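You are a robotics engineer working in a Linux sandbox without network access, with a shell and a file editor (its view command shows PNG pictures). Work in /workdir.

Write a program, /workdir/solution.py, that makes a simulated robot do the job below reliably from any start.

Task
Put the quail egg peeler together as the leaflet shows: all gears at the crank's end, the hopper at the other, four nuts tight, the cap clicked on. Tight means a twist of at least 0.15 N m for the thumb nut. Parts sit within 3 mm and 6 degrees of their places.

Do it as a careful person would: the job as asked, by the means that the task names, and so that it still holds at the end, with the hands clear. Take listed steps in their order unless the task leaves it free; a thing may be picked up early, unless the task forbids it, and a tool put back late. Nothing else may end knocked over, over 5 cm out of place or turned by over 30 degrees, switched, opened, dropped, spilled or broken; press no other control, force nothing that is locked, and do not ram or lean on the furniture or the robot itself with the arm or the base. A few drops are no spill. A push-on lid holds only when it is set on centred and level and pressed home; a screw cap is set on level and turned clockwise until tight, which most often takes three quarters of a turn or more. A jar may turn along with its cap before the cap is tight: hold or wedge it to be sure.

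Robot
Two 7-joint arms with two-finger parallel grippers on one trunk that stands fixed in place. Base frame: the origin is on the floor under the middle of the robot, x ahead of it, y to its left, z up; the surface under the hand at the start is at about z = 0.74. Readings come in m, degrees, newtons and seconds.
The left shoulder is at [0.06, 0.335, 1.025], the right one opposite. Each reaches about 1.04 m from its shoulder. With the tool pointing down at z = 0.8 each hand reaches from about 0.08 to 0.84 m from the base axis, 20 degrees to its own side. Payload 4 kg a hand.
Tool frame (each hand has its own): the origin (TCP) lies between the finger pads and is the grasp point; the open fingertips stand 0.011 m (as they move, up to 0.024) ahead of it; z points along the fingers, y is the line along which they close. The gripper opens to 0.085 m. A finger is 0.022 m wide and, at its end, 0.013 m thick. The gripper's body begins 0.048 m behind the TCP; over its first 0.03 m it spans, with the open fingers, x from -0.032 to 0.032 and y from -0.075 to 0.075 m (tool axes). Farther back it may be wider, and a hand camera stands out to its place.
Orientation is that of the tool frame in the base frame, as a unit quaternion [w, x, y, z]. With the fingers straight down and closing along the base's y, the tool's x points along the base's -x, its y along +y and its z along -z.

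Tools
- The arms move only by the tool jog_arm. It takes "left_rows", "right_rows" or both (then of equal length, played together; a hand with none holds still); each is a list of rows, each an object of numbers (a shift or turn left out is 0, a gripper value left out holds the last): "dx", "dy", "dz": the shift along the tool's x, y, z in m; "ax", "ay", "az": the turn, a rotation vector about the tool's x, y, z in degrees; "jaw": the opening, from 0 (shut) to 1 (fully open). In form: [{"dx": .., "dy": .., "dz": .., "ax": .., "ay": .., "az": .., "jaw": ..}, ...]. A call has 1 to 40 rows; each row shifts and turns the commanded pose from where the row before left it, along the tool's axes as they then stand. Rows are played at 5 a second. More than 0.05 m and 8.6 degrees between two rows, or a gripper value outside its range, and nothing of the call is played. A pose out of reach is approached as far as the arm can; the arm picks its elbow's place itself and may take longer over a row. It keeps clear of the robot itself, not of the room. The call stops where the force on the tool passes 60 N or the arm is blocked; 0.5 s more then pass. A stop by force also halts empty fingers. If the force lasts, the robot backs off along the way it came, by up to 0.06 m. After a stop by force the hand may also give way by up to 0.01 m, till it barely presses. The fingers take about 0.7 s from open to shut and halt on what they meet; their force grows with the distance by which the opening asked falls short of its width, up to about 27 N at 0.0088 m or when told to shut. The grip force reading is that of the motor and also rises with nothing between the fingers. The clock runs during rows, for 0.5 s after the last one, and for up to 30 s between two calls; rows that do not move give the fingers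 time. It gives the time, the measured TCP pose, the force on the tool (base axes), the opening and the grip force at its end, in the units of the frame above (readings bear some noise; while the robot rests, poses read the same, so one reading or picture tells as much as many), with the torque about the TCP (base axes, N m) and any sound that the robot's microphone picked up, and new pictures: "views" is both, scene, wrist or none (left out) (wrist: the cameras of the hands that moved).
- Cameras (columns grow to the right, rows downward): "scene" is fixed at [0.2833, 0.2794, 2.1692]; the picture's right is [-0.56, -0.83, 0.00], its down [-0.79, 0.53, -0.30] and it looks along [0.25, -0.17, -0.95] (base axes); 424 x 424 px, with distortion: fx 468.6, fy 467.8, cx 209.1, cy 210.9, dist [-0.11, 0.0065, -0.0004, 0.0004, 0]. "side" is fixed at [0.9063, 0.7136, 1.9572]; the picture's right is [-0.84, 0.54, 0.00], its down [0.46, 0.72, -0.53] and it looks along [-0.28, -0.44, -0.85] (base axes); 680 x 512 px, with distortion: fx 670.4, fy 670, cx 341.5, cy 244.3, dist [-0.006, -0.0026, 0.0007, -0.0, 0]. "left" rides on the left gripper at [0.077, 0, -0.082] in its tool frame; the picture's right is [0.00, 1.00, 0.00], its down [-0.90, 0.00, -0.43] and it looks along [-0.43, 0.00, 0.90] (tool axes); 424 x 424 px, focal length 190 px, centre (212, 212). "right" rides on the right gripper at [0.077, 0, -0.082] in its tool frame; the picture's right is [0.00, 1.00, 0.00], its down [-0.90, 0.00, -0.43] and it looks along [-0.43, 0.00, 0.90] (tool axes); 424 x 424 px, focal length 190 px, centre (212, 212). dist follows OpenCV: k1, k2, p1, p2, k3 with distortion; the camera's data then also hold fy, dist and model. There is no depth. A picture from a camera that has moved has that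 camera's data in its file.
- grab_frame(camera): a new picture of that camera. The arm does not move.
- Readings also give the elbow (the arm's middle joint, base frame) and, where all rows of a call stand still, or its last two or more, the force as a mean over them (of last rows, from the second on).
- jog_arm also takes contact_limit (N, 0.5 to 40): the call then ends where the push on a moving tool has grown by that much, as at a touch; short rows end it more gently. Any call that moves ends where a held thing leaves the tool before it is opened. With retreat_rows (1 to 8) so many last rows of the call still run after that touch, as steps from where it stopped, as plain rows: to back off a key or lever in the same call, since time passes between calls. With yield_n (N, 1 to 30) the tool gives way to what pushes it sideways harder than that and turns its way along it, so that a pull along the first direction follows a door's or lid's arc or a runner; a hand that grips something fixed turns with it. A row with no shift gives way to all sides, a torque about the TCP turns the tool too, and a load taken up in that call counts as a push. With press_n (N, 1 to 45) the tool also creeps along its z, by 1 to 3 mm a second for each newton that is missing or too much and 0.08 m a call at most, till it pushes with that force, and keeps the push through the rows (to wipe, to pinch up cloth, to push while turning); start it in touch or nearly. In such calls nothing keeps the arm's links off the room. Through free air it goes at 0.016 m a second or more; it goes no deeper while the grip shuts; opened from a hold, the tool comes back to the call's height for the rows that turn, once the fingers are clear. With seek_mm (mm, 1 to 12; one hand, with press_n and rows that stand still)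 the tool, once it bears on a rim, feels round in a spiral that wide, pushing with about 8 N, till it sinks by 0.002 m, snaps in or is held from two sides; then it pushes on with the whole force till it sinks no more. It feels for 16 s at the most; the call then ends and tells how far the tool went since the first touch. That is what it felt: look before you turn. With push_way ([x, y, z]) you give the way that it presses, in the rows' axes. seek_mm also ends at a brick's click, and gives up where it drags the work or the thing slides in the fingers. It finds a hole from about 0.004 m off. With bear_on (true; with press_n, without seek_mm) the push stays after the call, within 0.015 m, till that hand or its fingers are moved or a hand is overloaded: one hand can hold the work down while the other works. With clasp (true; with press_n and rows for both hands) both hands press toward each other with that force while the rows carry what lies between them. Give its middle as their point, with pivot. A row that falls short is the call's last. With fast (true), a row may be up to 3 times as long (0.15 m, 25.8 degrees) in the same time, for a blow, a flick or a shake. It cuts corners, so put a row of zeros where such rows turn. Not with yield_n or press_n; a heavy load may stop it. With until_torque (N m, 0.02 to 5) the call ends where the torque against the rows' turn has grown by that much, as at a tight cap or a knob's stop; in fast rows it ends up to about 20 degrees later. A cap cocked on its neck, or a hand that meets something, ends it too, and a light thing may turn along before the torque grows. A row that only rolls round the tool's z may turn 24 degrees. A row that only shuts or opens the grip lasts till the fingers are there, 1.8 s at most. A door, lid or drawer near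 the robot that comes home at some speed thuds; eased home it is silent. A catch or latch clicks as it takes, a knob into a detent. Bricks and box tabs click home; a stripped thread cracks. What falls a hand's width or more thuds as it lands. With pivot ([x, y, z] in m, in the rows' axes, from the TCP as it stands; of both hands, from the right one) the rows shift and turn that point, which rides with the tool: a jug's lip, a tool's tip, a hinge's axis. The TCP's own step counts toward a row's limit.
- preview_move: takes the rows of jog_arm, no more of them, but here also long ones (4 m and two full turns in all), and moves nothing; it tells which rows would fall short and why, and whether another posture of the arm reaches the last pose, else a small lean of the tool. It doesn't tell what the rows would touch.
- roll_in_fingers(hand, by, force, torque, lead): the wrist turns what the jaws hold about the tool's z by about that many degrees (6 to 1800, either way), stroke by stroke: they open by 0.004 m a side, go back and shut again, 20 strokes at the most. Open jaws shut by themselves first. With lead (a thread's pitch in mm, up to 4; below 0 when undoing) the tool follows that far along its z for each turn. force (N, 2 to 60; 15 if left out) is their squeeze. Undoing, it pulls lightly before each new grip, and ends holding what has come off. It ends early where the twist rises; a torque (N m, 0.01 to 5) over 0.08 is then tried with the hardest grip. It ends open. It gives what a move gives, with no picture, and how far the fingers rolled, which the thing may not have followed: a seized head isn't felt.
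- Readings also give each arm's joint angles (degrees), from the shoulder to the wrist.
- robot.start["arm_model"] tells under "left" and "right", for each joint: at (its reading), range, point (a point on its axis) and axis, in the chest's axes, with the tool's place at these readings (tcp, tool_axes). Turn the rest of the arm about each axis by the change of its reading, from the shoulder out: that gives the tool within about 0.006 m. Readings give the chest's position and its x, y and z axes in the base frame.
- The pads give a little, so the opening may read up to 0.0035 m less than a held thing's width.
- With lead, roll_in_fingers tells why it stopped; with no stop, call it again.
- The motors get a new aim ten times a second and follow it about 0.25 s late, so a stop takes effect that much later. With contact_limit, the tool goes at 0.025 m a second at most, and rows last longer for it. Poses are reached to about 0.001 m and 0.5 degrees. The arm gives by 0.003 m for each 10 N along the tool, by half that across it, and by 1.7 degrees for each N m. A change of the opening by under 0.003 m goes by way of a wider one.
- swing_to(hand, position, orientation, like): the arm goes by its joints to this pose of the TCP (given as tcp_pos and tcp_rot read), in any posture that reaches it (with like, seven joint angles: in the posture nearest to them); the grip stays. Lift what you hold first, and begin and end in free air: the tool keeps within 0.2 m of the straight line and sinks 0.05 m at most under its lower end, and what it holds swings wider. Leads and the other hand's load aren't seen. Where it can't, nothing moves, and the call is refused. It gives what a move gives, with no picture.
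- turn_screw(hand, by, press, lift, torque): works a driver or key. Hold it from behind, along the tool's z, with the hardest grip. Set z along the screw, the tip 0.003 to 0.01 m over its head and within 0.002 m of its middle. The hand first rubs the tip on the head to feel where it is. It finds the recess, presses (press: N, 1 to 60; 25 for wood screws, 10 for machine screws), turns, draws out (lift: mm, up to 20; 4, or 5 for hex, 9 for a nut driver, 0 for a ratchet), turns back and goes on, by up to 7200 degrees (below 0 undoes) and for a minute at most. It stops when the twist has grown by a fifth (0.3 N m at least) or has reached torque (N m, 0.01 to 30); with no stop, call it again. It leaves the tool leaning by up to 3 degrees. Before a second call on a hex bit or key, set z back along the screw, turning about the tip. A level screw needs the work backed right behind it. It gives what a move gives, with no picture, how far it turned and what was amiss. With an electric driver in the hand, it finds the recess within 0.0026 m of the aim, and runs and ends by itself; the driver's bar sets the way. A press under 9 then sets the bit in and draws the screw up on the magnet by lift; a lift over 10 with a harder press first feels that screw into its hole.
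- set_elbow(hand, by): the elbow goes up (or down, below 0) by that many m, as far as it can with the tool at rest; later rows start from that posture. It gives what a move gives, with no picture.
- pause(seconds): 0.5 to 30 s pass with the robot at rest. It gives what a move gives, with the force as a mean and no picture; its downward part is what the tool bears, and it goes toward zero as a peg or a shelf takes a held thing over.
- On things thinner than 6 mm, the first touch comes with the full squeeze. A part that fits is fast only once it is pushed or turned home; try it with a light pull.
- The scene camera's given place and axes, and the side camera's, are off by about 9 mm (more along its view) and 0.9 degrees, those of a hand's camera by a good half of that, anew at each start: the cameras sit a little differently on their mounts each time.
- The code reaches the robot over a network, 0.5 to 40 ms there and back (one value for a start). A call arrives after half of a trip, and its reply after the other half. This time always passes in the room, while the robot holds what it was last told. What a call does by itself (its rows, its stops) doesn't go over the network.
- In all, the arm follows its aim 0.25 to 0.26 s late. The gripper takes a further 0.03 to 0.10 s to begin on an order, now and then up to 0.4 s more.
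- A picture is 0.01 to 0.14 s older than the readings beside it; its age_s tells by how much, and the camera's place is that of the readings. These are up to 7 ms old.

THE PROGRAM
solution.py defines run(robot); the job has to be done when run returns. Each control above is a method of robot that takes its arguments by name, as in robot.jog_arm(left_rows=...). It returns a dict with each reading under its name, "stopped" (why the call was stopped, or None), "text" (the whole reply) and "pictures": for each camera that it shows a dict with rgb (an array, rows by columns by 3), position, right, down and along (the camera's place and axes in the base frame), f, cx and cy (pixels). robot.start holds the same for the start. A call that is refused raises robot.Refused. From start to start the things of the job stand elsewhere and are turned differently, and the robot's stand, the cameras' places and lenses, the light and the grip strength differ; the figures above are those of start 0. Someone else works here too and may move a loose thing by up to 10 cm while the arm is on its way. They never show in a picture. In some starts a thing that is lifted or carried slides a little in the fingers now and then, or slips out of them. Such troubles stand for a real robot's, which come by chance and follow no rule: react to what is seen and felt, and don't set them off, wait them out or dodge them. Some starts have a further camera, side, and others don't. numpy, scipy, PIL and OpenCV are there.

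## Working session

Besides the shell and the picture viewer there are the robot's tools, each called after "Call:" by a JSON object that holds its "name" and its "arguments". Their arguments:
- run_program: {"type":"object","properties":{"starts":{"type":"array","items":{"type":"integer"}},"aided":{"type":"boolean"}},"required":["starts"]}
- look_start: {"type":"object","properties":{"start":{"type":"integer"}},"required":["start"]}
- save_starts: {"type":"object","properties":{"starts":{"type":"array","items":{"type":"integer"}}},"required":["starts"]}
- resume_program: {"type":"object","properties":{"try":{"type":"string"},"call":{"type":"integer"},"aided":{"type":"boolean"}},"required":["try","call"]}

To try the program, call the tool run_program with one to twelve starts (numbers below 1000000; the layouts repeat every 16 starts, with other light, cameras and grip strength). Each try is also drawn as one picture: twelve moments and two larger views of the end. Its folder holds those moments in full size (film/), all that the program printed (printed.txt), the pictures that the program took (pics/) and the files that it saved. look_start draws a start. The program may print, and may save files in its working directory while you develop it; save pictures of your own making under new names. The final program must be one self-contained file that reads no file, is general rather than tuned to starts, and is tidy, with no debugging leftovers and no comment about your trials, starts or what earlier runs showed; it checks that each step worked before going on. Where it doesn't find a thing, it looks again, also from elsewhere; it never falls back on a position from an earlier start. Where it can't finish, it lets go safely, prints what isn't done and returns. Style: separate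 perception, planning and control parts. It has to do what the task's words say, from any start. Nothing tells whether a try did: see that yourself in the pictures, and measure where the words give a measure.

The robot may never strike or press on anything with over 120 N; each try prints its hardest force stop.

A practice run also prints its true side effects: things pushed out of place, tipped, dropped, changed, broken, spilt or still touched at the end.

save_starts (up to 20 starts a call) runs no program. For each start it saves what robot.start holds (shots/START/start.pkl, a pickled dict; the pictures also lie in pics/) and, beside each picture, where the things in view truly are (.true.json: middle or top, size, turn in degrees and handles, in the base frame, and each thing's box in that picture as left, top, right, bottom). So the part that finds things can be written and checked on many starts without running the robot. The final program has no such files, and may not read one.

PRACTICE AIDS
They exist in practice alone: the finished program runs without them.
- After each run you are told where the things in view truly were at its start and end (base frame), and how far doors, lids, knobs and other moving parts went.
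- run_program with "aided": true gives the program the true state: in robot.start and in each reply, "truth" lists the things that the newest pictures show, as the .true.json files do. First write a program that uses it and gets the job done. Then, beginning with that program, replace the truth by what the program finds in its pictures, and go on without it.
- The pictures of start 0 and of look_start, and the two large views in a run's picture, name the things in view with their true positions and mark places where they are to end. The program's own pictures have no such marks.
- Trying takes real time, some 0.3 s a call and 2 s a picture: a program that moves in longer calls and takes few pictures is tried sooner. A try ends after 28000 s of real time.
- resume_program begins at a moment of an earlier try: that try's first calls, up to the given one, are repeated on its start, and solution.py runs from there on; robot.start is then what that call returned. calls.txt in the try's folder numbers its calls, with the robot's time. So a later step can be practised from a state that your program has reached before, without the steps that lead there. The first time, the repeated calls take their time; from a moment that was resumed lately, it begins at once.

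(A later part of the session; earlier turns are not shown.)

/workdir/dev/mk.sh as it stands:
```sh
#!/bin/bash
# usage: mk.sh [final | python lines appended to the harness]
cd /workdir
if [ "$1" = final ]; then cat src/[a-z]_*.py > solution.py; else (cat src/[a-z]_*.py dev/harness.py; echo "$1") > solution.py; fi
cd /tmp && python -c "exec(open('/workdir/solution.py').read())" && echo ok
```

```bash
cd /workdir; cat src/h_job.py
```

```text
# =============================================================================
# The job
# =============================================================================

# How far a body may shift (mm) and turn (degrees) in a fit: at first, and if that does not convince.
STANDING, STANDING_WIDE = (3, 3, 0.3, 0.05, 0.05, 2), (8, 8, 0.3, 0.05, 0.05, 6)
HELD, HELD_WIDE = (1.5, 0.3, 1, 0.2, 0.7, 0.3), (3, 0.4, 2.5, 1, 5, 3)
FITTED, FITTED_WIDE = (1, 1, 0.6, 0.5, 0.5, 0.5), (4, 4, 4, 4, 4, 4)
LEANING, LEANING_WIDE = (2, 2, 2, 4, 4, 4), (4, 4, 4, 10, 10, 10)
# The moves that lead to the poses from which a fit begins anew.
SLIDES = ([at(x, 0, z) for x, z in ((7, 0), (-7, 0), (0, 8), (0, 15))]
          + [Pose(rot=turn(Y, t * way)) for t in (12, 26, 45) for way in SIGNS])
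NUDGES = [at(x, y) for x, y in ((12, 0), (-12, 0), (0, 12), (0, -12))]
TILTINGS = [Pose(rot=turn(turn(Z, 360 * k / count) @ X, tilt)) for tilt, count in ((25, 6), (50, 10)) for k in range(count)]
# The parts that go on a pin or into a ring, how far above their seats some parts are when they are
# first felt, and how loosely some lie till they are held down.
BORED = ('nut', 'hopper', 'gear', 'crank', 'cap')
STOPS_SHORT = {'worm': 0.008, 'cap': 0.0065}
LOOSE_FITS = {'bar': (0.004, 14), 'crank': (0.0035, 8), 'cap': (0.004, 14)}
# The kinds of parts, the plainest to see first.
KINDS = ('basket', 'roller', 'hood', 'plate', 'worm', 'bar', 'hopper', 'gear', 'crank', 'nut', 'cap')
COUNTS = {kind: sum(step.kind == kind for step in STEPS) for kind in KINDS}
SMALL = ('nut', 'cap')


class Observer:
    """Takes the hand cameras around and keeps the scene up to date."""

    def __init__(self, scene, planner, mover):
        self.scene, self.planner, self.mover = scene, planner, mover
        self.surveys = 0

    def look(self):
        return self.mover.rig.look(self.mover.hand)

    def inspect(self, hand, target, distance, stances=((-90, 0), (90, 0))):
        """Views of a target, from some rolls and pitches of a hand."""
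        self.mover.use(hand)
        roll, views = self.mover.rig.joints(hand)[6], []
        for stance in stances if abs(stances[0][0] - roll) <= abs(stances[-1][0] - roll) else stances[::-1]:
            self.mover.travel(self.planner.viewpoint(hand, np.array(target), distance, *stance),
                              None if self.mover.load else OPEN)
            views.append(self.look())
        return views

    def overview(self, distance, side):
        """Views of all that lies within the arms' reach."""
        spots = (('left', 0.4, side), ('left', 0.1, side), ('right', 0.0, -side), ('right', -0.28, -side))
        return [view for hand, y, way in spots
                for view in self.inspect(hand, (0.6, y, TABLE), distance, ((90 * way, 0),))]

    def calibrate(self, hand):
        """Finds how a hand's camera sits on its mount, from views all round the housing."""
        housing = self.scene.housing
        views = self.inspect(hand, housing.pose.pos + Z * 0.04, 0.25, ((-125, 22), (-45, -15), (45, -15), (125, 22)))
        if fit_mount(views, housing) < 0.62:
            self.mover.rig.mounts[hand] = Pose()
            raise Setback('the pictures of the housing do not agree')
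        return views

    def survey(self):
        """Finds the housing, the boards and the parts; each time from other places."""
        scene, count = self.scene, self.surveys
        self.surveys += 1
        scene.housing, scene.boards, scene.parts = None, [], []
        wide = self.overview(0.37 + 0.03 * (count % 3), (-1) ** count)
        found = search(wide, 'housing', lambda spots: np.abs(spots[:, 0] - 0.6) < 0.35, ())
        if not found or found[0][0] < POSSIBLE:
            raise Setback('the housing is not seen')
        scene.housing, close, around = found[0][1], [], []
        boards = sorted(find_boards(wide), key=lambda b: b.pose.pos[1])
        if len(boards) < 2:
            raise Setback('the boards with the parts are not seen')
        for hand, board in zip(HANDS[::-1], boards):
            around += self.calibrate(hand)
            close += self.inspect(hand, board.pose.pos - X * 0.03, 0.29)
        scene.boards = boards
        scene.mark_bench()
        doubts = self.spot_parts(wide, close, around)
        shafts = scene.loose('roller') + scene.loose('worm')
        scene.rack = min(boards, key=lambda b: sum(b.pose.gap(s.pose)[0] for s in shafts))
        for kind, hints in doubts.items():
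            while len(scene.loose(kind)) < COUNTS[kind]:
                self.find(kind, hints)
        scene.mark_bench()

    def spot_parts(self, wide, close, around):
        """Enters the parts that are surely seen. Returns, for each kind, the places where more may lie."""
        scene, views, doubts = self.scene, wide + close, {}
        for kind, count in COUNTS.items():
            scanned = views + around if kind in SMALL else views if kind == 'bar' else wide
            found = search(scanned, kind, lambda spots: beyond(scene.bench, spots) < 0.05, scene.bodies(), count,
                           witnesses=[v for v in views if v not in scanned])
            scene.parts += [part for rating, part in found[:count] if rating > SURE]
            doubts[kind] = [part.pose.pos for rating, part in found[:count + 2]
                            if rating > POSSIBLE and part not in scene.parts]
        for board in scene.boards:
            fit(views, [board], [(5, 5, 0.01, 0.01, 0.01, 2)], scene.bodies())
        for part in scene.parts:
            self.refine(views, part)
        return doubts

    def refine(self, views, body):
        """Fits a loose body; a small one may lean on a board's edge. Returns its likeness."""
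        others, slack = self.scene.bodies(body), STANDING if is_level(body) else LEANING
        if body.kind in SMALL and abs(self.scene.off_boards(body.pose.pos)) < 0.02:
            refit(views, body, others, slack, LEANING_WIDE, NUDGES + TILTINGS)
        else:
            refit(views, body, others, slack, STANDING_WIDE if is_level(body) else LEANING_WIDE, NUDGES)
        level(views, body, self.scene)
        return likeness(views, body, others)

    def pick_out(self, views, kind):
        """The likeliest further part of a kind in some views, upright or toppled, with its merit."""
        scene, best = self.scene, (0.0, None)
        for down in RESTS.get(kind, [-Z]):
            for rating, part in search(views, kind, lambda spots: beyond(scene.bench, spots) < 0.2, scene.bodies(), down=down)[:2]:
                if rating > POSSIBLE:
                    self.refine(views, part)
                    best = max(best, (merit(views, part, scene.bodies()), part), key=by_score)
        return best

    def find(self, kind, hints=()):
        """Looks for one more part of a kind: at some likely places first, then all over."""
        scene, best = self.scene, (0.5, None)
        hints = [h for h in hints if all(np.linalg.norm(h - b.pose.pos) > 0.015 for b in scene.loose(kind))]
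        middles = [b.pose.pos for b in [scene.housing] + scene.boards]
        start = hints[0] if hints else self.mover.tool.pos
        tour = sorted([(spot + X * x, 0.24) for spot in middles for x in (-0.1, 0.07)] + [(spot, 0.33) for spot in middles],
                      key=lambda stop: (stop[1], np.linalg.norm(stop[0] - start)))
        for k, (spot, distance) in enumerate([(hint, 0.23) for hint in hints] + tour):
            target = np.array([*spot[:2], TABLE])
            views = self.inspect(self.planner.driver(target + Z * 0.15, self.mover.costs()), target, distance)
            best = max(best, self.pick_out(views, kind), key=by_score)
            if best[0] > (0.6 if k == len(hints) - 1 else SURE):
                break
        if best[1] is None:
            raise Setback(f'no {kind} is seen')
        scene.parts.append(best[1])

    def watch_housing(self, views):
        """Fits the housing to views of one hand. If they leave doubt, the hand goes to look for it
        from farther off. Tells whether the hand could stay where it was."""
        housing, others = self.scene.housing, self.scene.bodies(self.scene.housing)
        before = housing.pose
        fit(views, [housing], [STANDING], others)
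        share, count = support(views, housing, others)
        if share > 0.62 and count > 30:
            return True
        housing.pose = before
        for distance in (0.29, 0.36):
            views = self.inspect(self.mover.hand, before.pos + Z * 0.04, distance)
            if refit(views, housing, others, STANDING) > 0.6 or chase(views, housing, others) > CONVINCING:
                return False
            housing.pose = before
        raise Setback('the housing is not seen')

    def watch_load(self, views):
        """Fits the held part, beginning where it was last known to lie in the fingers. Returns its likeness."""
        mover, part = self.mover, self.mover.load
        others, part.pose = self.scene.bodies(part), mover.hold
        margin = 0.04 + 3 / max(support(views, part, others)[1], 15)  # few samples are easily fitted to anything
        rating = refit(views, part, others, HELD, HELD_WIDE, SLIDES, margin, least=0.62)
        if not alike(part.kind, part.pose, mover.hold, 0.0015, 1.5):
            mover.hold = part.pose
        return rating

    def sits(self, part, seat, distance, degrees):
        """Whether a fitted part is seen in its seat; in doubt it is looked at from two more sides."""
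        views, others = [self.look()], self.scene.bodies(part)
        for again in (False, True):
            if again:
                views = self.inspect(self.mover.hand, part.place()(part.shape.middle), 0.18)
            self.watch_housing(views)
            rating = refit(views, part, others, FITTED, FITTED_WIDE, margin=0.12)
            if rating > CONVINCING and alike(part.kind, part.pose, seat, distance, degrees):
                return True
        return False

    def nut_height(self, nut):
        """How high a nut stands on its stud, in mm."""
        views = [self.look()]
        self.watch_housing(views)
        nut.pose = Pose((*min((at(x, y).pos[:2] for x, y in STUDS), key=lambda p: np.linalg.norm(p - nut.pose.pos[:2])),
                         nut.pose.pos[2]))
        slack = (0.3, 0.3, 3, 0.01, 0.01, 0.01)
        if refit(views, nut, self.scene.bodies(nut), slack, slack, [at(z=-3), at(z=3)]) < 0.4:
            raise Setback('the nut is not seen on its stud')
        return nut.pose.pos[2] / MM


class Job:
    """The leaflet's steps, each tried till it is seen to have worked."""

    def __init__(self, robot):
        self.rig, self.scene = Rig(robot), Scene()
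        self.planner = Planner(self.scene, self.rig.reach)
        self.mover = Mover(self.rig, self.planner)
        self.observer = Observer(self.scene, self.planner, self.mover)
        self.done, self.doubts, self.lost, self.origin = {}, [], None, None

    def tasks(self):
        """Each task's name, its method and that method's arguments."""
        tasks = [('finding the parts', self.begin, ()), ('bringing the housing within reach', self.slide_housing, ())]
        nuts = [k for k, step in enumerate(STEPS) if step.kind == 'nut']
        for k, step in enumerate(STEPS):
            tasks.append((f'fitting the {step.kind}', self.install, (k,)))
            if k in nuts[::2]:
                tasks.append(('running a nut down', self.run_down, (k,)))
            if k in nuts[1::2]:
                tasks += [('tightening a nut', self.tighten, (j,)) for j in (k, k - 1, k)]
        return tasks + [('checking the peeler', self.review, ())]

    def run(self):
        tasks = self.tasks()
        for index, (name, method, arguments) in enumerate(tasks):
            if not self.persist(name, method, arguments):
                print('Not done:', ', '.join(dict.fromkeys(task[0] for task in tasks[index:])))
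                break
        else:
            print('Not seen in place: ' + ', '.join(self.doubts) if self.doubts else 'The peeler is put together.')
        self.finish()

    def persist(self, name, method, arguments):
        for _ in range(8):
            try:
                method(*arguments)
                return True
            except Setback as setback:
                print(f'While {name}: {setback}.')
                self.recover()
        return False

    def recover(self):
        """Brings the scene and the hand into a state from which a task can begin anew."""
        mover, part = self.mover, self.mover.load
        if part and mover.width < mover.load_width - 0.006:
            mover.load = None
            self.forget(part, mover.tool.pos)

    def forget(self, part, near):
        self.scene.parts.remove(part)
        self.lost = part.kind, [near]

    def finish(self):
        """Puts down what is still held and takes the hands away."""
        for action in (self.put_down, self.mover.park):
            try:
                action()
            except Setback as setback:
                print(f'While clearing the hands: {setback}.')

    def begin(self):
        self.mover.hand = 'right'
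        self.mover.use('left')
        self.observer.survey()

    def grasp(self, body, plan):
        """Looks at a body from just above its grip and, if the plan still holds, brings the fingers round it."""
        mover, grip, before = self.mover, plan.grip, body.pose @ plan.grip.approach
        mover.use(plan.hand)
        mover.travel(mover.reach.leaned(before @ at(z=-65), before.pos), grip.width + GRIP_PLAY)
        views = [self.observer.look()]
        if body is self.scene.housing:
            if not self.observer.watch_housing(views):
                return False
        elif self.observer.refine(views, body) < CONVINCING:
            self.forget(body, body.pose.pos)
            raise Setback(f'the {body.kind} is not where it was')
        goal = body.pose @ grip.approach
        shift, turned = goal.gap(before)
        if shift > 0.008 or turned > 5:
            return False
        near = goal @ at(z=-25)
        mover.move(near, length=0.02)
        mover.settle(near, 0.0015)
        if mover.feel(goal, 5) and mover.tool.gap(goal)[0] > 0.003:
            mover.back_off()
            raise Setback(f'the fingers met something before they were round the {body.kind}')
        return True

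    def slide_housing(self):
        mover, housing = self.mover, self.scene.housing
        for _ in range(4):
            goal = self.planner.housing_spot()
            plan = goal and self.planner.pull(goal, self.rig.tools(), mover.costs())
            if not plan:
                return
            if self.grasp(housing, plan):
                break
        else:
            raise Setback('the housing is not where it was')
        mover.grip(0)
        hold, end = mover.tool.inv() @ housing.pose, mover.tool.shifted((goal.pos - housing.pose.pos) * [1, 1, 0])
        mover.move(end, length=0.008)
        mover.move(end.shifted((end.pos - mover.tool.pos) * [0.6, 0.6, 0]), length=0.008)  # the arm gives under the drag
        slid = mover.tool @ hold
        housing.pose = Pose((*slid.pos[:2], housing.pose.pos[2]), turn(Z, heading(slid.rot[:, 0])))
        mover.release(GRIP_PLAY)
        self.observer.watch_housing(self.observer.inspect(mover.hand, housing.pose.pos + Z * 0.04, 0.25))

    def pick(self, part, plan):
        """Takes up a part. Tells whether it was where the plan has it."""
        mover, grip = self.mover, plan.grip
        try:
            if not self.grasp(part, plan):
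                return False
        except Setback:
            self.planner.failed.append((plan.hand, part.pose @ grip.approach))
            raise
        skew = part.pose @ grip.approach @ (part.pose @ grip.held).inv()
        mover.grip(0)
        if abs(mover.width - grip.width) > 0.004:
            mover.grip(grip.width + GRIP_PLAY)
            mover.back_off()
            self.forget(part, part.pose.pos)
            raise Setback(f'the fingers did not close on the {part.kind} as planned')
        self.origin = part.pose if clearance(part.shape, part.pose, [self.scene.housing]) > 0.01 else None
        part.pose = skew @ part.pose
        part.attach(mover.hand, self.rig.tools())
        middle = grip.held.inv()(part.shape.middle)
        part.pose = part.pose.shifted(Y * (middle - part.pose(part.shape.middle))[1])
        mover.load, mover.load_width, mover.hold = part, grip.width, part.pose
        mover.move(mover.tool.shifted(Z * 0.03), length=0.008)
        return True

    def put_down(self, goal=None):
        """Sets the held part down: at a goal, or else upright on a free spot or where it was taken."""
        mover, part = self.mover, self.mover.load
        if not part:
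            return
        spots = itertools.islice(self.planner.spots(part, mover.tool.pos), 30)
        for options in itertools.chain([[goal]] if goal else [], spots, [[self.origin]] if self.origin else []):
            for lift in np.outer((0, 0.003, 0.007), Z):  # fingertips that reach below the part meet the ground first
                pose = self.planner.delivery(part, mover.width, [o.shifted(lift) for o in options], 0.02, mover.tool)
                if pose:
                    mover.travel((pose @ part.pose.inv()).shifted(Z * 0.02))
                    mover.feel(mover.tool.shifted(-Z * 0.024), 3, length=0.002)
                    part.parent, part.pose = None, pose.shifted(-lift)
                    mover.release()
                    return
        raise Setback(f'there is no place to put the {part.kind} down')

    def seat(self, step):
        """A step's place in the housing; the hopper's goes with the hood."""
        if step.kind == 'hopper':
            return self.scene.fitted('hood')[0].pose @ at(z=-RIM) @ step.seat
        return step.seat

    def goals(self, step):
        return variants(step.kind, self.scene.housing.pose @ self.seat(step))

    def fetch(self, k):
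        """Takes up a part for a step; by way of the table if it has toppled or if no grip suits both ends."""
        step, mover, planner = STEPS[k], self.mover, self.planner
        if self.lost:
            self.observer.find(*self.lost)
            self.lost = None
        if not self.scene.loose(step.kind):
            self.observer.find(step.kind)
        for _ in range(8):
            goal_sets = [self.goals(s) for s in STEPS[k:] if s.kind == step.kind]
            tools, hands = self.rig.tools(), mover.costs()
            part, plan = planner.assignment(step.kind, goal_sets, step.hover, tools, hands)
            detour = None
            if part.kind in RESTS and tilt_of(part) > (45 if plan else 10):
                detour = planner.righting(part, tools, hands)
            if not plan and not detour:
                detour = planner.relay(part, goal_sets[0], step.hover, tools, hands)
            if not plan and not detour:
                break
            if self.pick(part, detour or plan):
                if not detour:
                    return
                self.put_down(detour.goal)
        self.forget(part, part.pose.pos)
        raise Setback(f'there is no way to take the {step.kind} to its place')

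    def aim(self, step):
        """The tool's pose that puts the held part in its seat."""
        mover = self.mover
        goal = self.planner.delivery(mover.load, mover.width, self.goals(step), step.hover, mover.tool)
        if goal is None:
            self.put_down()
            raise Setback(f'the {step.kind} cannot be fitted as it lies in the fingers')
        return goal @ mover.load.pose.inv()

    def line_up(self, step, heights):
        """Holds the part at some heights over its seat and looks each time. Returns the aim."""
        mover, observer, views = self.mover, self.observer, []
        for height in heights:
            goal = mover.reach.leaned(self.aim(step).shifted(Z * height), longest=0.731)
            if views:
                mover.move(goal, length=0.02)
                mover.settle(goal, 0.002)
            else:
                mover.travel(goal)
            views.append(observer.look())
            if observer.watch_load(views[-1:]) < POSSIBLE:
                self.put_down()
                raise Setback(f'the {step.kind} is not made out in the fingers')
            if not observer.watch_housing(views):
                return self.aim(step)
        for hood in self.scene.fitted('hood') if step.kind == 'hopper' else ():
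            refit(views, hood, self.scene.bodies(hood), (1.5, 1, 0.1, 0.05, 0.05, 0.5))
        return self.aim(step)

    def lower(self, step, goal, height, seek):
        """Lowers the held part from a height over its seat. Tells whether it has gone in."""
        mover, enough = self.mover, goal.pos[2] + STOPS_SHORT.get(step.kind, 0.0025)
        for gap in (0.009, 0.0055, 0.0025):  # each stage makes good what the joints' friction left of the last
            mover.move(goal.shifted(Z * (height + gap)), length=0.005)
        self.rig.heard = ''
        mover.feel(goal.shifted(-Z * 0.003), 3, length=0.0015)
        if enough < mover.tool.pos[2] < goal.pos[2] + step.entry - 0.005 and not self.rig.clicked:
            mover.feel(goal.shifted(-Z * 0.003), 6.5, length=0.0015)
        if seek and mover.tool.pos[2] > enough and not self.rig.clicked:
            mover.seek()
        deep = mover.tool.pos[2] < enough
        return (self.rig.clicked or (deep and mover.click())) if step.kind == 'cap' else deep

    def insert(self, step):
        """Brings the held part into its seat; where it meets a rim, it is lifted and tried a little aside.
        Feeling round comes last for a long part, which it may turn in the fingers."""
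        mover, tries = self.mover, 2 if step.kind in BORED else 4
        high = CEILING - lowest(mover.load.shape, self.scene.housing.pose @ step.seat)
        for first in range(0, 3 * tries, tries):
            aim, height = self.line_up(step, (step.hover,) if first else (high, step.hover)), step.entry
            if mover.tool.gap(aim.shifted(Z * step.hover))[0] > 0.01:
                mover.travel(aim.shifted(Z * step.hover))
            for k in range(first, first + tries):
                aside = turn(Z, 137.5 * k) @ X * 0.6 * MM * math.sqrt(k) * (k > first)
                last = k == first + tries - 1
                if self.lower(step, aim.shifted(aside), height, last or step.kind in BORED):
                    return
                height = min(mover.tool.pos[2] - aim.pos[2], step.entry + 0.004)
                mover.move(mover.tool.shifted(Z * 0.004), length=0.004)
            mover.move(mover.tool.shifted(Z * (aim.pos[2] + step.hover - mover.tool.pos[2])), length=0.01)
        self.put_down()
        raise Setback(f'the {step.kind} does not go into its place')

    def install(self, k):
        step, mover, housing = STEPS[k], self.mover, self.scene.housing
        if not mover.load:
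            self.fetch(k)
        part = mover.load
        self.insert(step)
        held = housing.pose.inv() @ part.place(self.rig.tools())
        seat = min(variants(step.kind, self.seat(step)), key=lambda v: v.gap(held)[1])
        part.parent, part.pose = housing, Pose((*held.pos[:2], seat.pos[2]), seat.rot)
        mover.release(0.005 if step.kind == 'worm' else RELEASE_PLAY)
        if not self.observer.sits(part, seat, *LOOSE_FITS.get(step.kind, (0.0028, 5))):
            part.parent, part.pose = None, part.place()
            raise Setback(f'the {step.kind} does not sit in its place')
        self.done[k] = part

    def come_to_nut(self, nut):
        """Brings open fingers round a nut on its stud, the tool along the stud."""
        mover = self.mover
        centre = nut.place().pos + Z * NUT_GRIP * MM
        mover.use(self.planner.driver(centre, mover.costs()))
        if np.linalg.norm(mover.tool.pos - centre) > 0.005:
            above = mover.reach.pose(centre + Z * 0.035, -Z, np.clip(self.rig.joints(mover.hand)[6], -120, 120))
            mover.travel(mover.reach.leaned(above, longest=0.729), NUT_OPEN)
            self.observer.nut_height(nut)
            goal = mover.over(nut.place().pos)
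            if mover.tool.gap(goal.shifted(Z * 0.035))[0] > 0.02:
                raise Setback('the housing is not where it was')
            mover.feel(goal, 6)

    def spin(self, nut, height):
        """Turns a nut down to a height in mm. Returns the height that is then seen."""
        while nut.pose.pos[2] / MM > height + 0.1:
            degrees = min((nut.pose.pos[2] / MM - height) / NUT_LEAD * 360, STROKE)
            self.mover.stroke(nut.place().pos, degrees)
            nut.pose = nut.pose.shifted(-Z * MM * NUT_LEAD * degrees / 360)
        return self.observer.nut_height(nut)

    def run_down(self, k):
        """Leaves the first nut of a bar just clear of it, since one tight nut alone would tip the bar."""
        self.come_to_nut(self.done[k])
        if self.spin(self.done[k], NUT_SEAT + 1.5) > NUT_SEAT + 2.6:
            raise Setback('the nut has not gone down')

    def tighten(self, k):
        nut = self.done[k]
        self.come_to_nut(nut)
        if nut.pose.pos[2] / MM > NUT_SEAT + 0.9 and self.spin(nut, NUT_SEAT) > NUT_SEAT + 1.5:
            raise Setback('the nut has not gone down')
        if not any(self.mover.tighten(nut.place().pos) for _ in range(3)):
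            raise Setback('the nut does not come tight')
        if abs(self.observer.nut_height(nut) - NUT_SEAT) > 1.8:
            raise Setback('the nut has come tight at the wrong height')

    def review(self):
        """Looks at the finished peeler from three sides."""
        mover, housing = self.mover, self.scene.housing
        views = self.observer.inspect(mover.hand, housing.pose.pos + Z * 0.08, 0.22, ((-110, 10), (0, -10), (110, 10)))
        self.observer.watch_housing(views)
        for k, part in self.done.items():
            if STEPS[k].kind in ('bar', 'nut', 'hood', 'hopper', 'gear', 'crank', 'cap'):
                rating = refit(views, part, self.scene.bodies(part), FITTED, FITTED_WIDE)
                seat = STEPS[k].seat.shifted(Z * MM * (NUT_SEAT - NUT_START) * (part.kind == 'nut'))
                if rating < POSSIBLE or not alike(part.kind, part.pose, seat, 0.003, 6):
                    self.doubts.append(part.kind)


def run(robot):
    Job(robot).run()
```

```bash
cd /workdir; cat src/d_search.py
```

```text
def colouring(views, body, others=()):
    """The share of the body's visible skin that has its colour; small patches count for more."""
    shares = {}
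    for view in views:
        points, colours = view.skin(body, others)
        pixels = view.project(body.place(view.tools)(points))[0]
        for colour in set(colours):
            spots = pixels[None, colours == colour]
            glare = (view.read(view.image, spots)[0].min(1) > 225) * (0.8 if colour == BRASS else 0.5)
            shares.setdefault(colour, []).extend(np.maximum(view.read(view.paint(colour, body.held), spots)[0], glare))
    weights = [len(s) ** 0.5 for s in shares.values()]
    return (0.5 + sum(np.mean(s) * w for s, w in zip(shares.values(), weights))) / (1 + sum(weights))


def likeness(views, body, others=()):
    """How much the pictures look like the body at its place, from 0 to 1."""
    share, count = support(views, body, others)
    few = 0.03 * (len(body.shape.edges) + 2 * len(body.shape.limbs))
    share /= 0.88 if body.kind == 'worm' else 1  # its thread makes its outline wavy
    return share * count / (count + few) * min(0.3 + 0.85 * colouring(views, body, others), 1)


def bleeding(views, body, others=()):
    """The share of the body's silhouette beyond which its colour goes on, as it does on a patch of something else."""
    shares = []
    for view in views:
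        trace, (points, colours) = Trace(view, body, others), view.skin(body, others)
        points = points[colours == body.shape.colour]
        if trace.rim.sum() >= 3 and len(points) >= 3:
            pixels, normals = trace.lay()
            inner, outer = (view.read(view.image, spots[None])[0] + 8 for spots in (
                view.project(body.place(view.tools)(points))[0], (pixels + normals * 3.5)[trace.rim]))
            inner, outer = (np.c_[rgb / rgb.sum(1, keepdims=True) / 0.03, np.log(rgb.sum(1)) / 0.45]
                            for rgb in (inner, outer))
            shares.extend(np.exp(-((outer - np.median(inner, 0)) ** 2).sum(1) / 2))
    return np.mean(shares) if shares else 0.0


def merit(views, body, others=()):
    """The likeness of a loose body, lessened where it does not stand out from what is round it."""
    return likeness(views, body, others) * (1 - np.clip(bleeding(views, body, others) - 0.25, 0, 0.6))


def refit(views, body, others, slack, wide_slack=None, moves=(), margin=0.05, least=0.0):
    """Fits a body near its pose and, if that is not convincing, more freely and from the other poses to
    which some moves lead; these must be better by a margin and reach a least likeness. Returns its likeness."""
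    before = body.pose
    fit(views, [body], [slack], others)
    best = likeness(views, body, others), body.pose
    if wide_slack and best[0] < 0.8:
        bar = max(best[0] + margin, least)
        for move in [Pose(), *moves]:
            body.pose = before.turned(move.rot, before(body.shape.middle)).shifted(move.pos)
            fit(views, [body], [wide_slack], others, reaches=(8, 5, 3, 2))
            rating = likeness(views, body, others)
            if rating > bar:
                bar, best = rating, (rating, body.pose)
            if rating > 0.82:
                break
    rating, body.pose = best
    return rating


def fit_mount(views, housing):
    """Fits the housing and the mount of the camera that took some views of it, beginning at several
    depths of the mount. Returns how well the worst of the views then agrees."""
    hand, mounts, start = views[0].hand, views[0].mounts, housing.pose
    best = 0.0, start, Pose()
    for depth in (0, -10, 10):
        housing.pose, mounts[hand] = start, at(z=depth)
        for reaches in ((10, 7, 5, 3), (7, 5, 3, 2), (3, 2, 2)):
            fit(views, [housing], [(5, 5, 1, 0.3, 0.3, 2)], reaches=reaches, mount_slack=(5, 5, 8, 0.6, 0.6, 0.4))
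        best = max(best, (min(support([v], housing)[0] for v in views), housing.pose, mounts[hand]), key=by_score)
        if best[0] > 0.78:
            break
    agreement, housing.pose, mounts[hand] = best
    return agreement


def resting(kind, down, ground):
    """The pose of a thing that lies on the ground with one of its own directions pointing down."""
    rot = align(down, -Z)
    return Pose(Z * (ground - (SHAPES[kind].points @ rot[2]).min()), rot)


def tilt_of(body):
    return angle(body.pose.rot[:, 2], Z)


def is_level(body):
    return tilt_of(body) < 1.5


def nearest_rest(body):
    """The rank of the rest that is nearest to how a body lies, and its own direction that then points down."""
    down = -body.pose.rot[2]
    yaws = (heading(down),) if ROUND.get(body.kind) is Z else (0, 180) if body.kind in TWO_WAY else (0,)
    rests = [(rank, turn(Z, yaw) @ rest) for rank, rest in enumerate(RESTS.get(body.kind, [-Z])) for yaw in yaws]
    return min(rests, key=lambda rest: angle(rest[1], down))


def level(views, body, scene):
    """Sets a body to rest, and on its ground if that is near, unless the pictures speak against it."""
    if ROUND.get(body.kind) is X:
        axis = body.pose.rot[:, 0]
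        across = unit(np.cross(Z, axis))
        body.pose = Pose(body.pose.pos, np.c_[axis, across, np.cross(axis, across)])
    others, free, middle = scene.bodies(), body.pose, body.pose(body.shape.middle)
    rating, down = likeness(views, body, others), free.rot @ nearest_rest(body)[1]

    def drop_to(height):
        return TABLE + height - body.pose(body.shape.points)[:, 2].min()

    if angle(down, -Z) < (25 if body.kind == 'bar' else 12):
        edge = scene.off_boards(middle)
        astride = abs(edge) < 0.6 * body.shape.radius and np.ptp(np.sign(scene.off_boards(free(body.shape.points))))
        body.pose = free.turned(align(down, -Z), middle)
        drops = [drop_to(h) for h in [BOARD + RACK.get(body.kind, 0), BOARD] * int(edge < 0.01) + [0] * int(edge > -0.01)]
        drop = drops[0] if edge < -0.01 and drops[0] > -0.006 else min(drops, key=abs)
        grounded = -0.006 < drop < 0.012
        body.pose = body.pose.shifted(Z * drop * grounded)
        fit(views, [body], [(3, 3, 0.01 if grounded else 2, 0.001, 0.001, 3)], others)
        if likeness(views, body, others) > rating - (0.03 if astride else 0.12):
            return
        body.pose = free
    drop, sight = min(drop_to(0), drop_to(BOARD), key=abs), middle - views[-1].camera.pos
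    body.pose = free.shifted(sight * drop / sight[2])
    if abs(drop) > 0.004 or likeness(views, body, others) < rating - 0.04:
        body.pose = free


def spread(items, count):
    """The indices of at most so many items, evenly spaced."""
    return np.linspace(0, len(items) - 1, min(count, len(items))).astype(int)


def edge_scores(trace, shifts, reach):
    """How well a trace lies on the picture's edges, within reach pixels, for each of some shifts of its body."""
    view, chosen = trace.view, spread(trace, 90)
    normals, weight = trace.lay()[1][chosen], trace.weights()[chosen]
    way = np.round(np.arctan2(normals[:, 1], normals[:, 0]) * 8 / math.pi).astype(int) % 8
    points = shifts[:, None] + trace.body.pose(trace.points[chosen])
    column, row = np.moveaxis(np.round(view.project(points)[0]).clip(0, view.size - 1).astype(int), 2, 0)
    return view.ridges(reach)[way, row, column] @ weight / weight.sum()


def chase(views, body, others):
    """Finds a body that has been shifted over the table, and perhaps turned. Returns its likeness."""
    start, shifts, options = body.pose, np.mgrid[-0.12:0.121:0.003, -0.12:0.121:0.003, :1].reshape(3, -1).T, []
    for yaw in range(-24, 25, 4):
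        body.pose = start.turned(turn(Z, yaw))
        traces = [Trace(view, body, others) for view in views]
        scores = sum((edge_scores(trace, shifts, 2) for trace in traces if len(trace)), np.zeros(len(shifts)))
        for _ in range(3):
            options.append((scores.max(), body.pose.shifted(shifts[scores.argmax()])))
            scores[np.linalg.norm(shifts - shifts[scores.argmax()], axis=1) < 0.012] = 0
    best = 0.0, start
    for _, body.pose in sorted(options, key=lambda option: -option[0])[:14]:
        fit(views, [body], [(8, 8, 0.3, 0.05, 0.05, 6)], others, reaches=(8, 5, 3, 2))
        best = max(best, (likeness(views, body, others), body.pose), key=by_score)
    rating, body.pose = best
    return rating


def scan(view, kind, rest, allowed, others, block=40, budget=100):
    """Slides and turns a resting thing through a view. Returns scores with their poses."""
    shape, eye = SHAPES[kind], view.camera.pos
    skin = shape.skin[shape.skin[:, 6] == shape.colour]
    rank = np.linalg.norm(skin[:, :3] - skin[:, :3].mean(0), axis=1) - 0.05 * skin[:, 3:6] @ rest.rot[2]
    anchor = rest(skin[rank.argmin(), :3])
    size = shape.radius * view.focal / max(eye[2] - anchor[2], 0.05)
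    step, paint = int(np.clip(size / 16, 1.5, 6) + 0.5), view.paint(shape.colour)
    upright = abs(rest.rot[2, 2]) > 0.99
    span = 1 if upright and ROUND.get(kind) is Z else 180 if upright and kind in TWO_WAY else 360
    yaws = np.arange(0, span, np.clip(110 * step / size, 5, 30))

    pixels = np.mgrid[:view.size[0]:step, :view.size[1]:step].reshape(2, -1).T
    pixels = pixels[cv2.dilate(paint, np.ones((3, 3)))[pixels[:, 1], pixels[:, 0]] > 0.6]
    rays = view.rays(pixels)
    spots = eye + rays * (anchor[2] - eye[2]) / np.minimum(rays[:, 2:], -1e-3)
    keep = (rays[:, 2] < -0.45) & allowed(spots)
    keep[keep] = view.sees(spots[keep], [b for b in others if b.kind not in ('board', 'hood')])
    cells, spots = pixels[keep] // block @ [1, 100], spots[keep]
    inner = rest(skin[spread(skin, 20), :3]) - anchor
    ways = np.array([turn(Z, t) @ X for t in range(0, 360, 30)])
    outer = (rest(shape.points) - anchor)[(rest(shape.points) @ ways.T).argmax(0)] + ways * 0.008
    outer = np.r_[outer, (outer + np.roll(outer, 1, 0)) / 2] * [1, 1, 0]

    def tints(places, probes):
        return view.read(paint, view.project(places[:, None] + probes)[0]).mean(1)

    options = []
    for cell, yaw in itertools.product(np.unique(cells), yaws):
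        places, spin = spots[cells == cell], turn(Z, yaw)
        some = places[spread(places, 90)]
        options.append(((tints(some, inner @ spin.T) - 0.5 * tints(some, outer @ spin.T)).max(), places, spin))
    found = []
    for _, places, spin in sorted(options, key=lambda o: -o[0])[:budget]:
        tint = tints(places, inner @ spin.T)
        places, tint = places[tint > 0.45], tint[tint > 0.45]
        if not len(places):
            continue
        middle = places.mean(0)
        trace = Trace(view, Body(kind, Pose(middle - spin @ (anchor - rest.pos), spin @ rest.rot)), ())
        if len(trace) < 8:
            continue
        scores = edge_scores(trace, places - middle, step) * np.sqrt(tint) * trace.share ** 0.3
        found.append((scores.max(), trace.body.pose.shifted(places[scores.argmax()] - middle)))
    return found


def alike(kind, a, b, distance, degrees):
    """Whether two poses of a kind of thing look the same, within some bounds."""
    middle, axis = SHAPES[kind].middle, ROUND.get(kind)
    if axis is not None:
        turned = angle(a.rot @ axis, b.rot @ axis)
    else:
        turned = min(a.gap(b @ at(yaw=yaw))[1] for yaw in ((0, 180) if kind in TWO_WAY else (0,)))
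    return np.linalg.norm(a(middle) - b(middle)) < distance and turned < degrees


def coincides(body, others):
    """Whether the body would share its room with another one."""
    points = body.place()(body.shape.skin[:, :3] - body.shape.skin[:, 3:6] * 2 * MM)
    for other in others:
        if other is not body and other.kind != 'board' and not other.held:
            inside = other.shape.depths(other.place().inv()(points)).min(1) < 0
            if inside.mean() > 0.12 or (other.kind == body.kind and alike(body.kind, body.pose, other.place(), 0.015, 181)):
                return True
    return False


def search(views, kind, allowed, others, count=1, witnesses=(), down=-Z):
    """The bodies of a kind that the views show where allowed, best first, each with its merit.
    The witnesses are further views in which they are fitted and judged."""
    ground, slack = (TABLE, (8, 8, 3, 1, 1, 6)) if kind == 'housing' else (TABLE + BOARD, (6, 6, 5, 3, 3, 6))
    guesses = []
    for view in views:
        taken = []
        for score, pose in sorted(scan(view, kind, resting(kind, down, ground), allowed, others), key=lambda f: -f[0]):
            if len(taken) < 2 * count + 4 and not any(alike(kind, pose, p, 0.012, 15) for _, p in taken):
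                taken.append((score, pose))
        guesses += taken
    rated, views = [], list(views) + list(witnesses)
    for _, pose in sorted(guesses, key=lambda g: -g[0]):
        body, plain = Body(kind, pose), [b for rating, b in rated if rating > 0.77]
        if len(rated) >= (3 + count if len(plain) >= count else 10 + 5 * count):
            break
        if not (coincides(body, plain) or any(alike(kind, pose, b.pose, 0.008, 8) and r > 0.6 for r, b in rated)):
            fit(views, [body], [slack], others, reaches=(8, 5, 3, 2))
            rated.append((merit(views, body, others), body))
    best = []
    for rating, body in sorted(rated, key=lambda r: -r[0]):
        if not coincides(body, list(others) + [b for _, b in best]):
            best.append((rating, body))
    return best


def find_boards(views, cell=0.004):
    """The two boards: oblongs of their size with wood inside and none around them."""
    x, y = np.meshgrid(np.arange(0.15, 1.05, cell), np.arange(-0.7, 0.8, cell))
    grid = np.stack([x, y, np.full(x.shape, TABLE + BOARD)], -1)
    wood = np.zeros(x.shape, np.float32)
    for view in views:
        pixels = view.project(grid)[0]
        seen = ((pixels > 0) & (pixels < view.size - 1)).all(2) & (view.rays(pixels)[..., 2] < -0.5)
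        wood = np.maximum(wood, view.read(view.paint(WOOD), pixels) * seen)
    u, v = np.mgrid[-60:61, -60:61][::-1] * cell
    scores, yaws = [], range(-90, 90, 2)
    for yaw in yaws:
        local = np.stack([u, v, 0 * u], -1) @ turn(Z, yaw)
        beyond = (np.abs(local) - SHAPES['board'].high)[..., :2].max(2)
        inside, border, around = beyond < 0, (beyond < 0) & (beyond > -0.02), (beyond > 0.002) & (beyond < 0.02)
        kernel = inside / inside.sum() + border / border.sum() - 3 * around / around.sum()
        scores.append(cv2.filter2D(wood, -1, kernel.astype(np.float32), borderType=cv2.BORDER_CONSTANT))
    scores, boards = np.array(scores), []
    while len(boards) < 2 and scores.max() > 0.4:
        k, row, column = np.unravel_index(scores.argmax(), scores.shape)
        boards.append(Body('board', Pose((x[row, column], y[row, column], TABLE), turn(Z, yaws[k]))))
        scores[:, np.hypot(x - x[row, column], y - y[row, column]) < 0.3] = 0
    return boards


def outline_of(*placed):
    """The convex outline, seen from above, of some shapes with their poses."""
    return cv2.convexHull(np.float32(np.concatenate([pose(shape.points)[:, :2] for shape, pose in placed])))[:, 0]


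def beyond(outline, points):
    """How far points lie outside a convex outline (below 0: inside)."""
    normals = unit((np.roll(outline, -1, 0) - outline)[:, ::-1] * [1, -1])
    normals *= np.sign(((outline - outline.mean(0)) * normals).sum(1))[:, None]
    return (np.asarray(points)[..., :2] @ normals.T - (outline * normals).sum(1)).max(-1)


class Scene:
    """What is known of the things on the table."""

    def __init__(self):
        self.housing, self.boards, self.rack, self.parts, self.bench = None, [], None, [], None

    def bodies(self, *without):
        return [b for b in [self.housing] + self.boards + self.parts if b is not None and b not in without]

    def standing(self, *without):
        """The bodies that are not in a hand."""
        return [b for b in self.bodies(*without) if not b.held]

    def loose(self, kind=None):
        return [b for b in self.parts if b.parent is None and kind in (None, b.kind)]

    def fitted(self, kind):
        return [b for b in self.parts if b.parent is self.housing and b.kind == kind]

    def off_boards(self, points):
        """How far points lie outside the nearer board (below 0: over it)."""
        return np.min([beyond(outline_of((b.shape, b.pose)), points) for b in self.boards], axis=0)

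    def mark_bench(self):
        """Outlines the stretch of the table that is sure to be there, since things stand on it."""
        points = [b.pose(b.shape.points) for b in self.boards] + [b.pose([b.shape.middle]) for b in self.parts]
        self.bench = cv2.convexHull(np.float32(np.concatenate(points)[:, :2]))[:, 0]
```

```bash
cd /workdir; cat dev/harness.py; cat dev/lg.sh; dev/mk.sh; ls runs | tail -8; df -h . | tail -1
```

```text
# ---- development harness (not part of the final program) ----
import pickle, time, os, io, traceback
RESUME = None
_log = open('log.txt', 'w', buffering=1); _n = dict(calls=0, pics=0, t=0., task='')
def log(*a): print(*a, file=_log)
def show(p): return f"{np.round(p.pos*1000,1).tolist()} yaw {heading(p.rot[:,0]):.1f} tilt {np.round(rotvec(align(Z,p.rot[:,2]))[:2],1).tolist()}"
class Proxy:
    def __init__(s, r): s.r = r; s.start = r.start; s.Refused = r.Refused; s.truth = r.start.get('truth')
    def __getattr__(s, name):
        def f(**kw):
            try: r = getattr(s.r, name)(**kw)
            except s.r.Refused as e: log('REFUSED', name, e); raise
            _n['calls'] += 1; s.truth = r.get('truth', s.truth)
            if name != 'grab_frame':
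                _n['t'] = r['time_s']; h = kw.get('hand') or ('left' if 'left_rows' in kw else 'right'); rows = kw.get(h + '_rows', [])
                extra = [l for l in r['text'].split('\n') if l and not l.startswith(('left', 'right', 'chest', 'time_s', 'truth'))]
                log(f"   [{_n['calls']}] t={r['time_s']:.1f} {name if name != 'jog_arm' else len(rows)} {h[0]} {np.round(np.array(r[h+'_tcp_pos'])*1000,1).tolist()} w={r[h+'_width']*1000:.1f} F={r[h+'_ft_force']} Tz={r[h+'_wrist_torque'][2]} j={np.round(r[h+'_joint angles']).astype(int).tolist()}", ' | '.join(extra)[:300])
            return r
        return f
_look = Rig.look
def look(self, hand):
    pic = dict(self.robot.grab_frame(camera=hand)['pictures'][hand]); _n['pics'] += 1; name = f"v{_n['pics']:03d}"
    w = {k: self.width(k) for k in HANDS}
    v = View(pic, hand, self.tools(), w, self.mounts); v.name = name
    sc = JOB.scene
    pickle.dump(dict(pic, hand=hand, tools={k: (t.pos, t.rot) for k, t in self.tools().items()}, widths=w, mounts={h: (m.pos, m.rot) for h, m in self.mounts.items()}, truth=self.robot.truth, task=_n['task'],
                     bodies=[(b.kind, b.pose.pos, b.pose.rot, b.parent if not isinstance(b.parent, Body) else 'housing') for b in sc.bodies()]), open(name + '.pkl', 'wb'))
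    log(f"   [{_n['calls']}] picture {name} lag {(v.given @ CAMERA.inv()).gap(self.tool(hand))[0]*1000:.1f}")
    return v
Rig.look = look
def true_of(body, tools=None):
    T = JOB.rig.robot.truth or []
    c = body.place(tools or JOB.rig.tools())(body.shape.middle); T = [t for t in T if body.kind in t['name'].split()[-1]]
    if not T: return ''
    t = min(T, key=lambda t: np.linalg.norm(t['centre'] - c)); return f"true-fit {np.round((t['centre'] - c) * 1000, 1).tolist()} yaw {t['yaw']} tilt {t['tilt']}"
_refit = refit
def refit(views, body, others, *a, **k):
    was = body.pose; t0 = time.time(); r = _refit(views, body, others, *a, **k)
    d = Pose(body.pose(body.shape.middle) - was(body.shape.middle), body.pose.rot @ was.rot.T)
    log(f"  refit {body.kind} {r:.2f} n={support(views, body, others)[1]:.0f} {'in hand' if isinstance(body.parent, str) else show(body.pose)} moved {np.round(d.pos*1000,1).tolist()} {np.round(rotvec(d.rot),1).tolist()} {true_of(body, views[-1].tools)} {time.time()-t0:.1f}s"); return r
_search = search
def search(views, kind, *a, **k):
    t0 = time.time(); r = _search(views, kind, *a, **k); log(f'  search {kind} {time.time()-t0:.0f}s')
    for q, b in r[:(a[2] if len(a) > 2 else 1) + 1]: log(f'     {q:.2f} {show(b.pose)} {true_of(b)}')
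    return r
def traced(cls, name, say):
    f = getattr(cls, name)
    def g(self, *a, **k):
        t0 = time.time(); r = f(self, *a, **k); log(f'  {name}', say(self, r, *a), f'{time.time()-t0:.0f}s'); return r
    setattr(cls, name, g)
def plan_text(p): return p and f"{p.hand} cost {p.cost:.1f} grip {np.round(p.grip.held.pos*1000).tolist()} tilt {angle(p.grip.held.rot[:,2], -Z):.0f} skew {p.grip.held.gap(p.grip.approach)[1]:.0f}"
traced(Planner, 'assignment', lambda s, r, *a: f'{show(r[0].pose)} {plan_text(r[1])}')
traced(Planner, 'righting', lambda s, r, p, *a: f'{show(p.pose)} {plan_text(r)} -> ' + (f'{show(r.goal)} world tilts {angle((p.pose @ r.grip.held).rot[:,2], -Z):.0f} {angle((r.goal @ r.grip.held).rot[:,2], -Z):.0f}' if r else ''))
traced(Planner, 'relay', lambda s, r, p, *a: f'{plan_text(r)} -> {r and show(r.goal)}')
traced(Observer, 'pick_out', lambda s, r, *a: f'{r[0]:.2f} {r[1] and show(r[1].pose)} {r[1] and true_of(r[1])}')
traced(Planner, 'pull', lambda s, r, g, *a: f'{show(g)} {plan_text(r)}')
traced(Observer, 'calibrate', lambda s, r, h: f'{h} {show(s.scene.housing.pose)} {[round(float(support([v], s.scene.housing)[0]), 2) for v in r]} mount {np.round(r[0].mounts[h].pos*1000,1)} {np.round(rotvec(r[0].mounts[h].rot),2)}')
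traced(Observer, 'survey', lambda s, r, *a: ''.join(f'\n      {b.kind} {show(b.pose)}' for b in s.scene.bodies()))
traced(Observer, 'watch_housing', lambda s, r, v: f'{r} {np.round(support(v, s.scene.housing, s.scene.bodies()), 2)} {show(s.scene.housing.pose)} {true_of(s.scene.housing)}')
traced(Observer, 'refine', lambda s, r, v, b: f'{b.kind} {r:.2f} {show(b.pose)} {true_of(b)}')
_feel = Mover.feel
def feel(self, goal, *a, **k):
    r = _feel(self, goal, *a, **k); log('  feel:', r, 'off', np.round((self.tool.pos - goal.pos) * 1000, 1).tolist(), show(JOB.scene.housing.pose.inv() @ self.load.place(self.rig.tools())) if self.load else ''); return r
Mover.feel = feel
class Saver(pickle.Pickler):
    def persistent_id(s, o):
        if isinstance(o, Proxy): return ('robot',)
        if isinstance(o, type) and globals().get(o.__name__) is o and o.__name__ != 'Rotation': return ('class', o.__name__)
        if isinstance(o, Shape):
            for k, v in SHAPES.items():
                if v is o: return ('shape', k)
class Loader(pickle.Unpickler):
    def persistent_load(s, i): return s.robot if i[0] == 'robot' else globals()[i[1]] if i[0] == 'class' else SHAPES[i[1]]
_persist = Job.persist; _index = [0]
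def persist(self, name, method, arguments):
    i = _index[0]; _index[0] += 1
    if RESUME and i < RESUME[1]: return True
    if STOP is not None and i > STOP: return True
    if name in SKIP: return True
    _n['task'] = f'{i} {name}'; log(f"TASK {i} {name} {arguments} after call {_n['calls']} t={_n['t']:.0f} wall {time.strftime('%H:%M:%S')}")
    Saver(open(f'state_{i:02d}.pkl', 'wb')).dump(self)
    return i == STOP or _persist(self, name, method, arguments)
Job.persist = persist
_print = print
def print(*a, **k):
    _print(*a, **k)
    if 'file' not in k: _print('PRINT', *a, file=_log)
STOP = None
SKIP = ()
def run(robot):
    global JOB
    robot = Proxy(robot)
    if RESUME:
        L = Loader(open(f'/workdir/runs/{RESUME[0]}/state_{RESUME[1]:02d}.pkl', 'rb')); L.robot = robot; JOB = L.load()
        if 'left_tcp_pos' in robot.start: JOB.rig.state = robot.start
        _n['calls'] = RESUME[2]
    else: JOB = Job(robot)
    try: JOB.run()
    except Exception: log(traceback.format_exc()); raise
    log(f"END t={_n['t']:.0f} wall {time.strftime('%H:%M:%S')}")
#!/bin/bash
# lg.sh run from_task [to_task]: the log without plain moves
awk -v a="$2" -v b="${3:-99}" '/^TASK/{on=($2>=a && $2<=b)} on' /workdir/runs/$1/log.txt | grep -v -E '^   \[[0-9]+\] t=.*\] $' | sed -E 's/ j=\[[^]]*\]//; s/: the force on the tool changed.*/ touch/; s/ lag [0-9.]+//; s/ [0-9.]+s$//; s/-0\.0([],])/0\1/g; s/([[ ])0\.0([],])/\10\2/g; s/, /,/g' | cut -c1-${W:-190}
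ok
020_start49
020_start50
020_start51
020_start52
020_start55
020_start58
021_start49
022_start49
/dev/vda        252G  5.0G   77G   7% /
```

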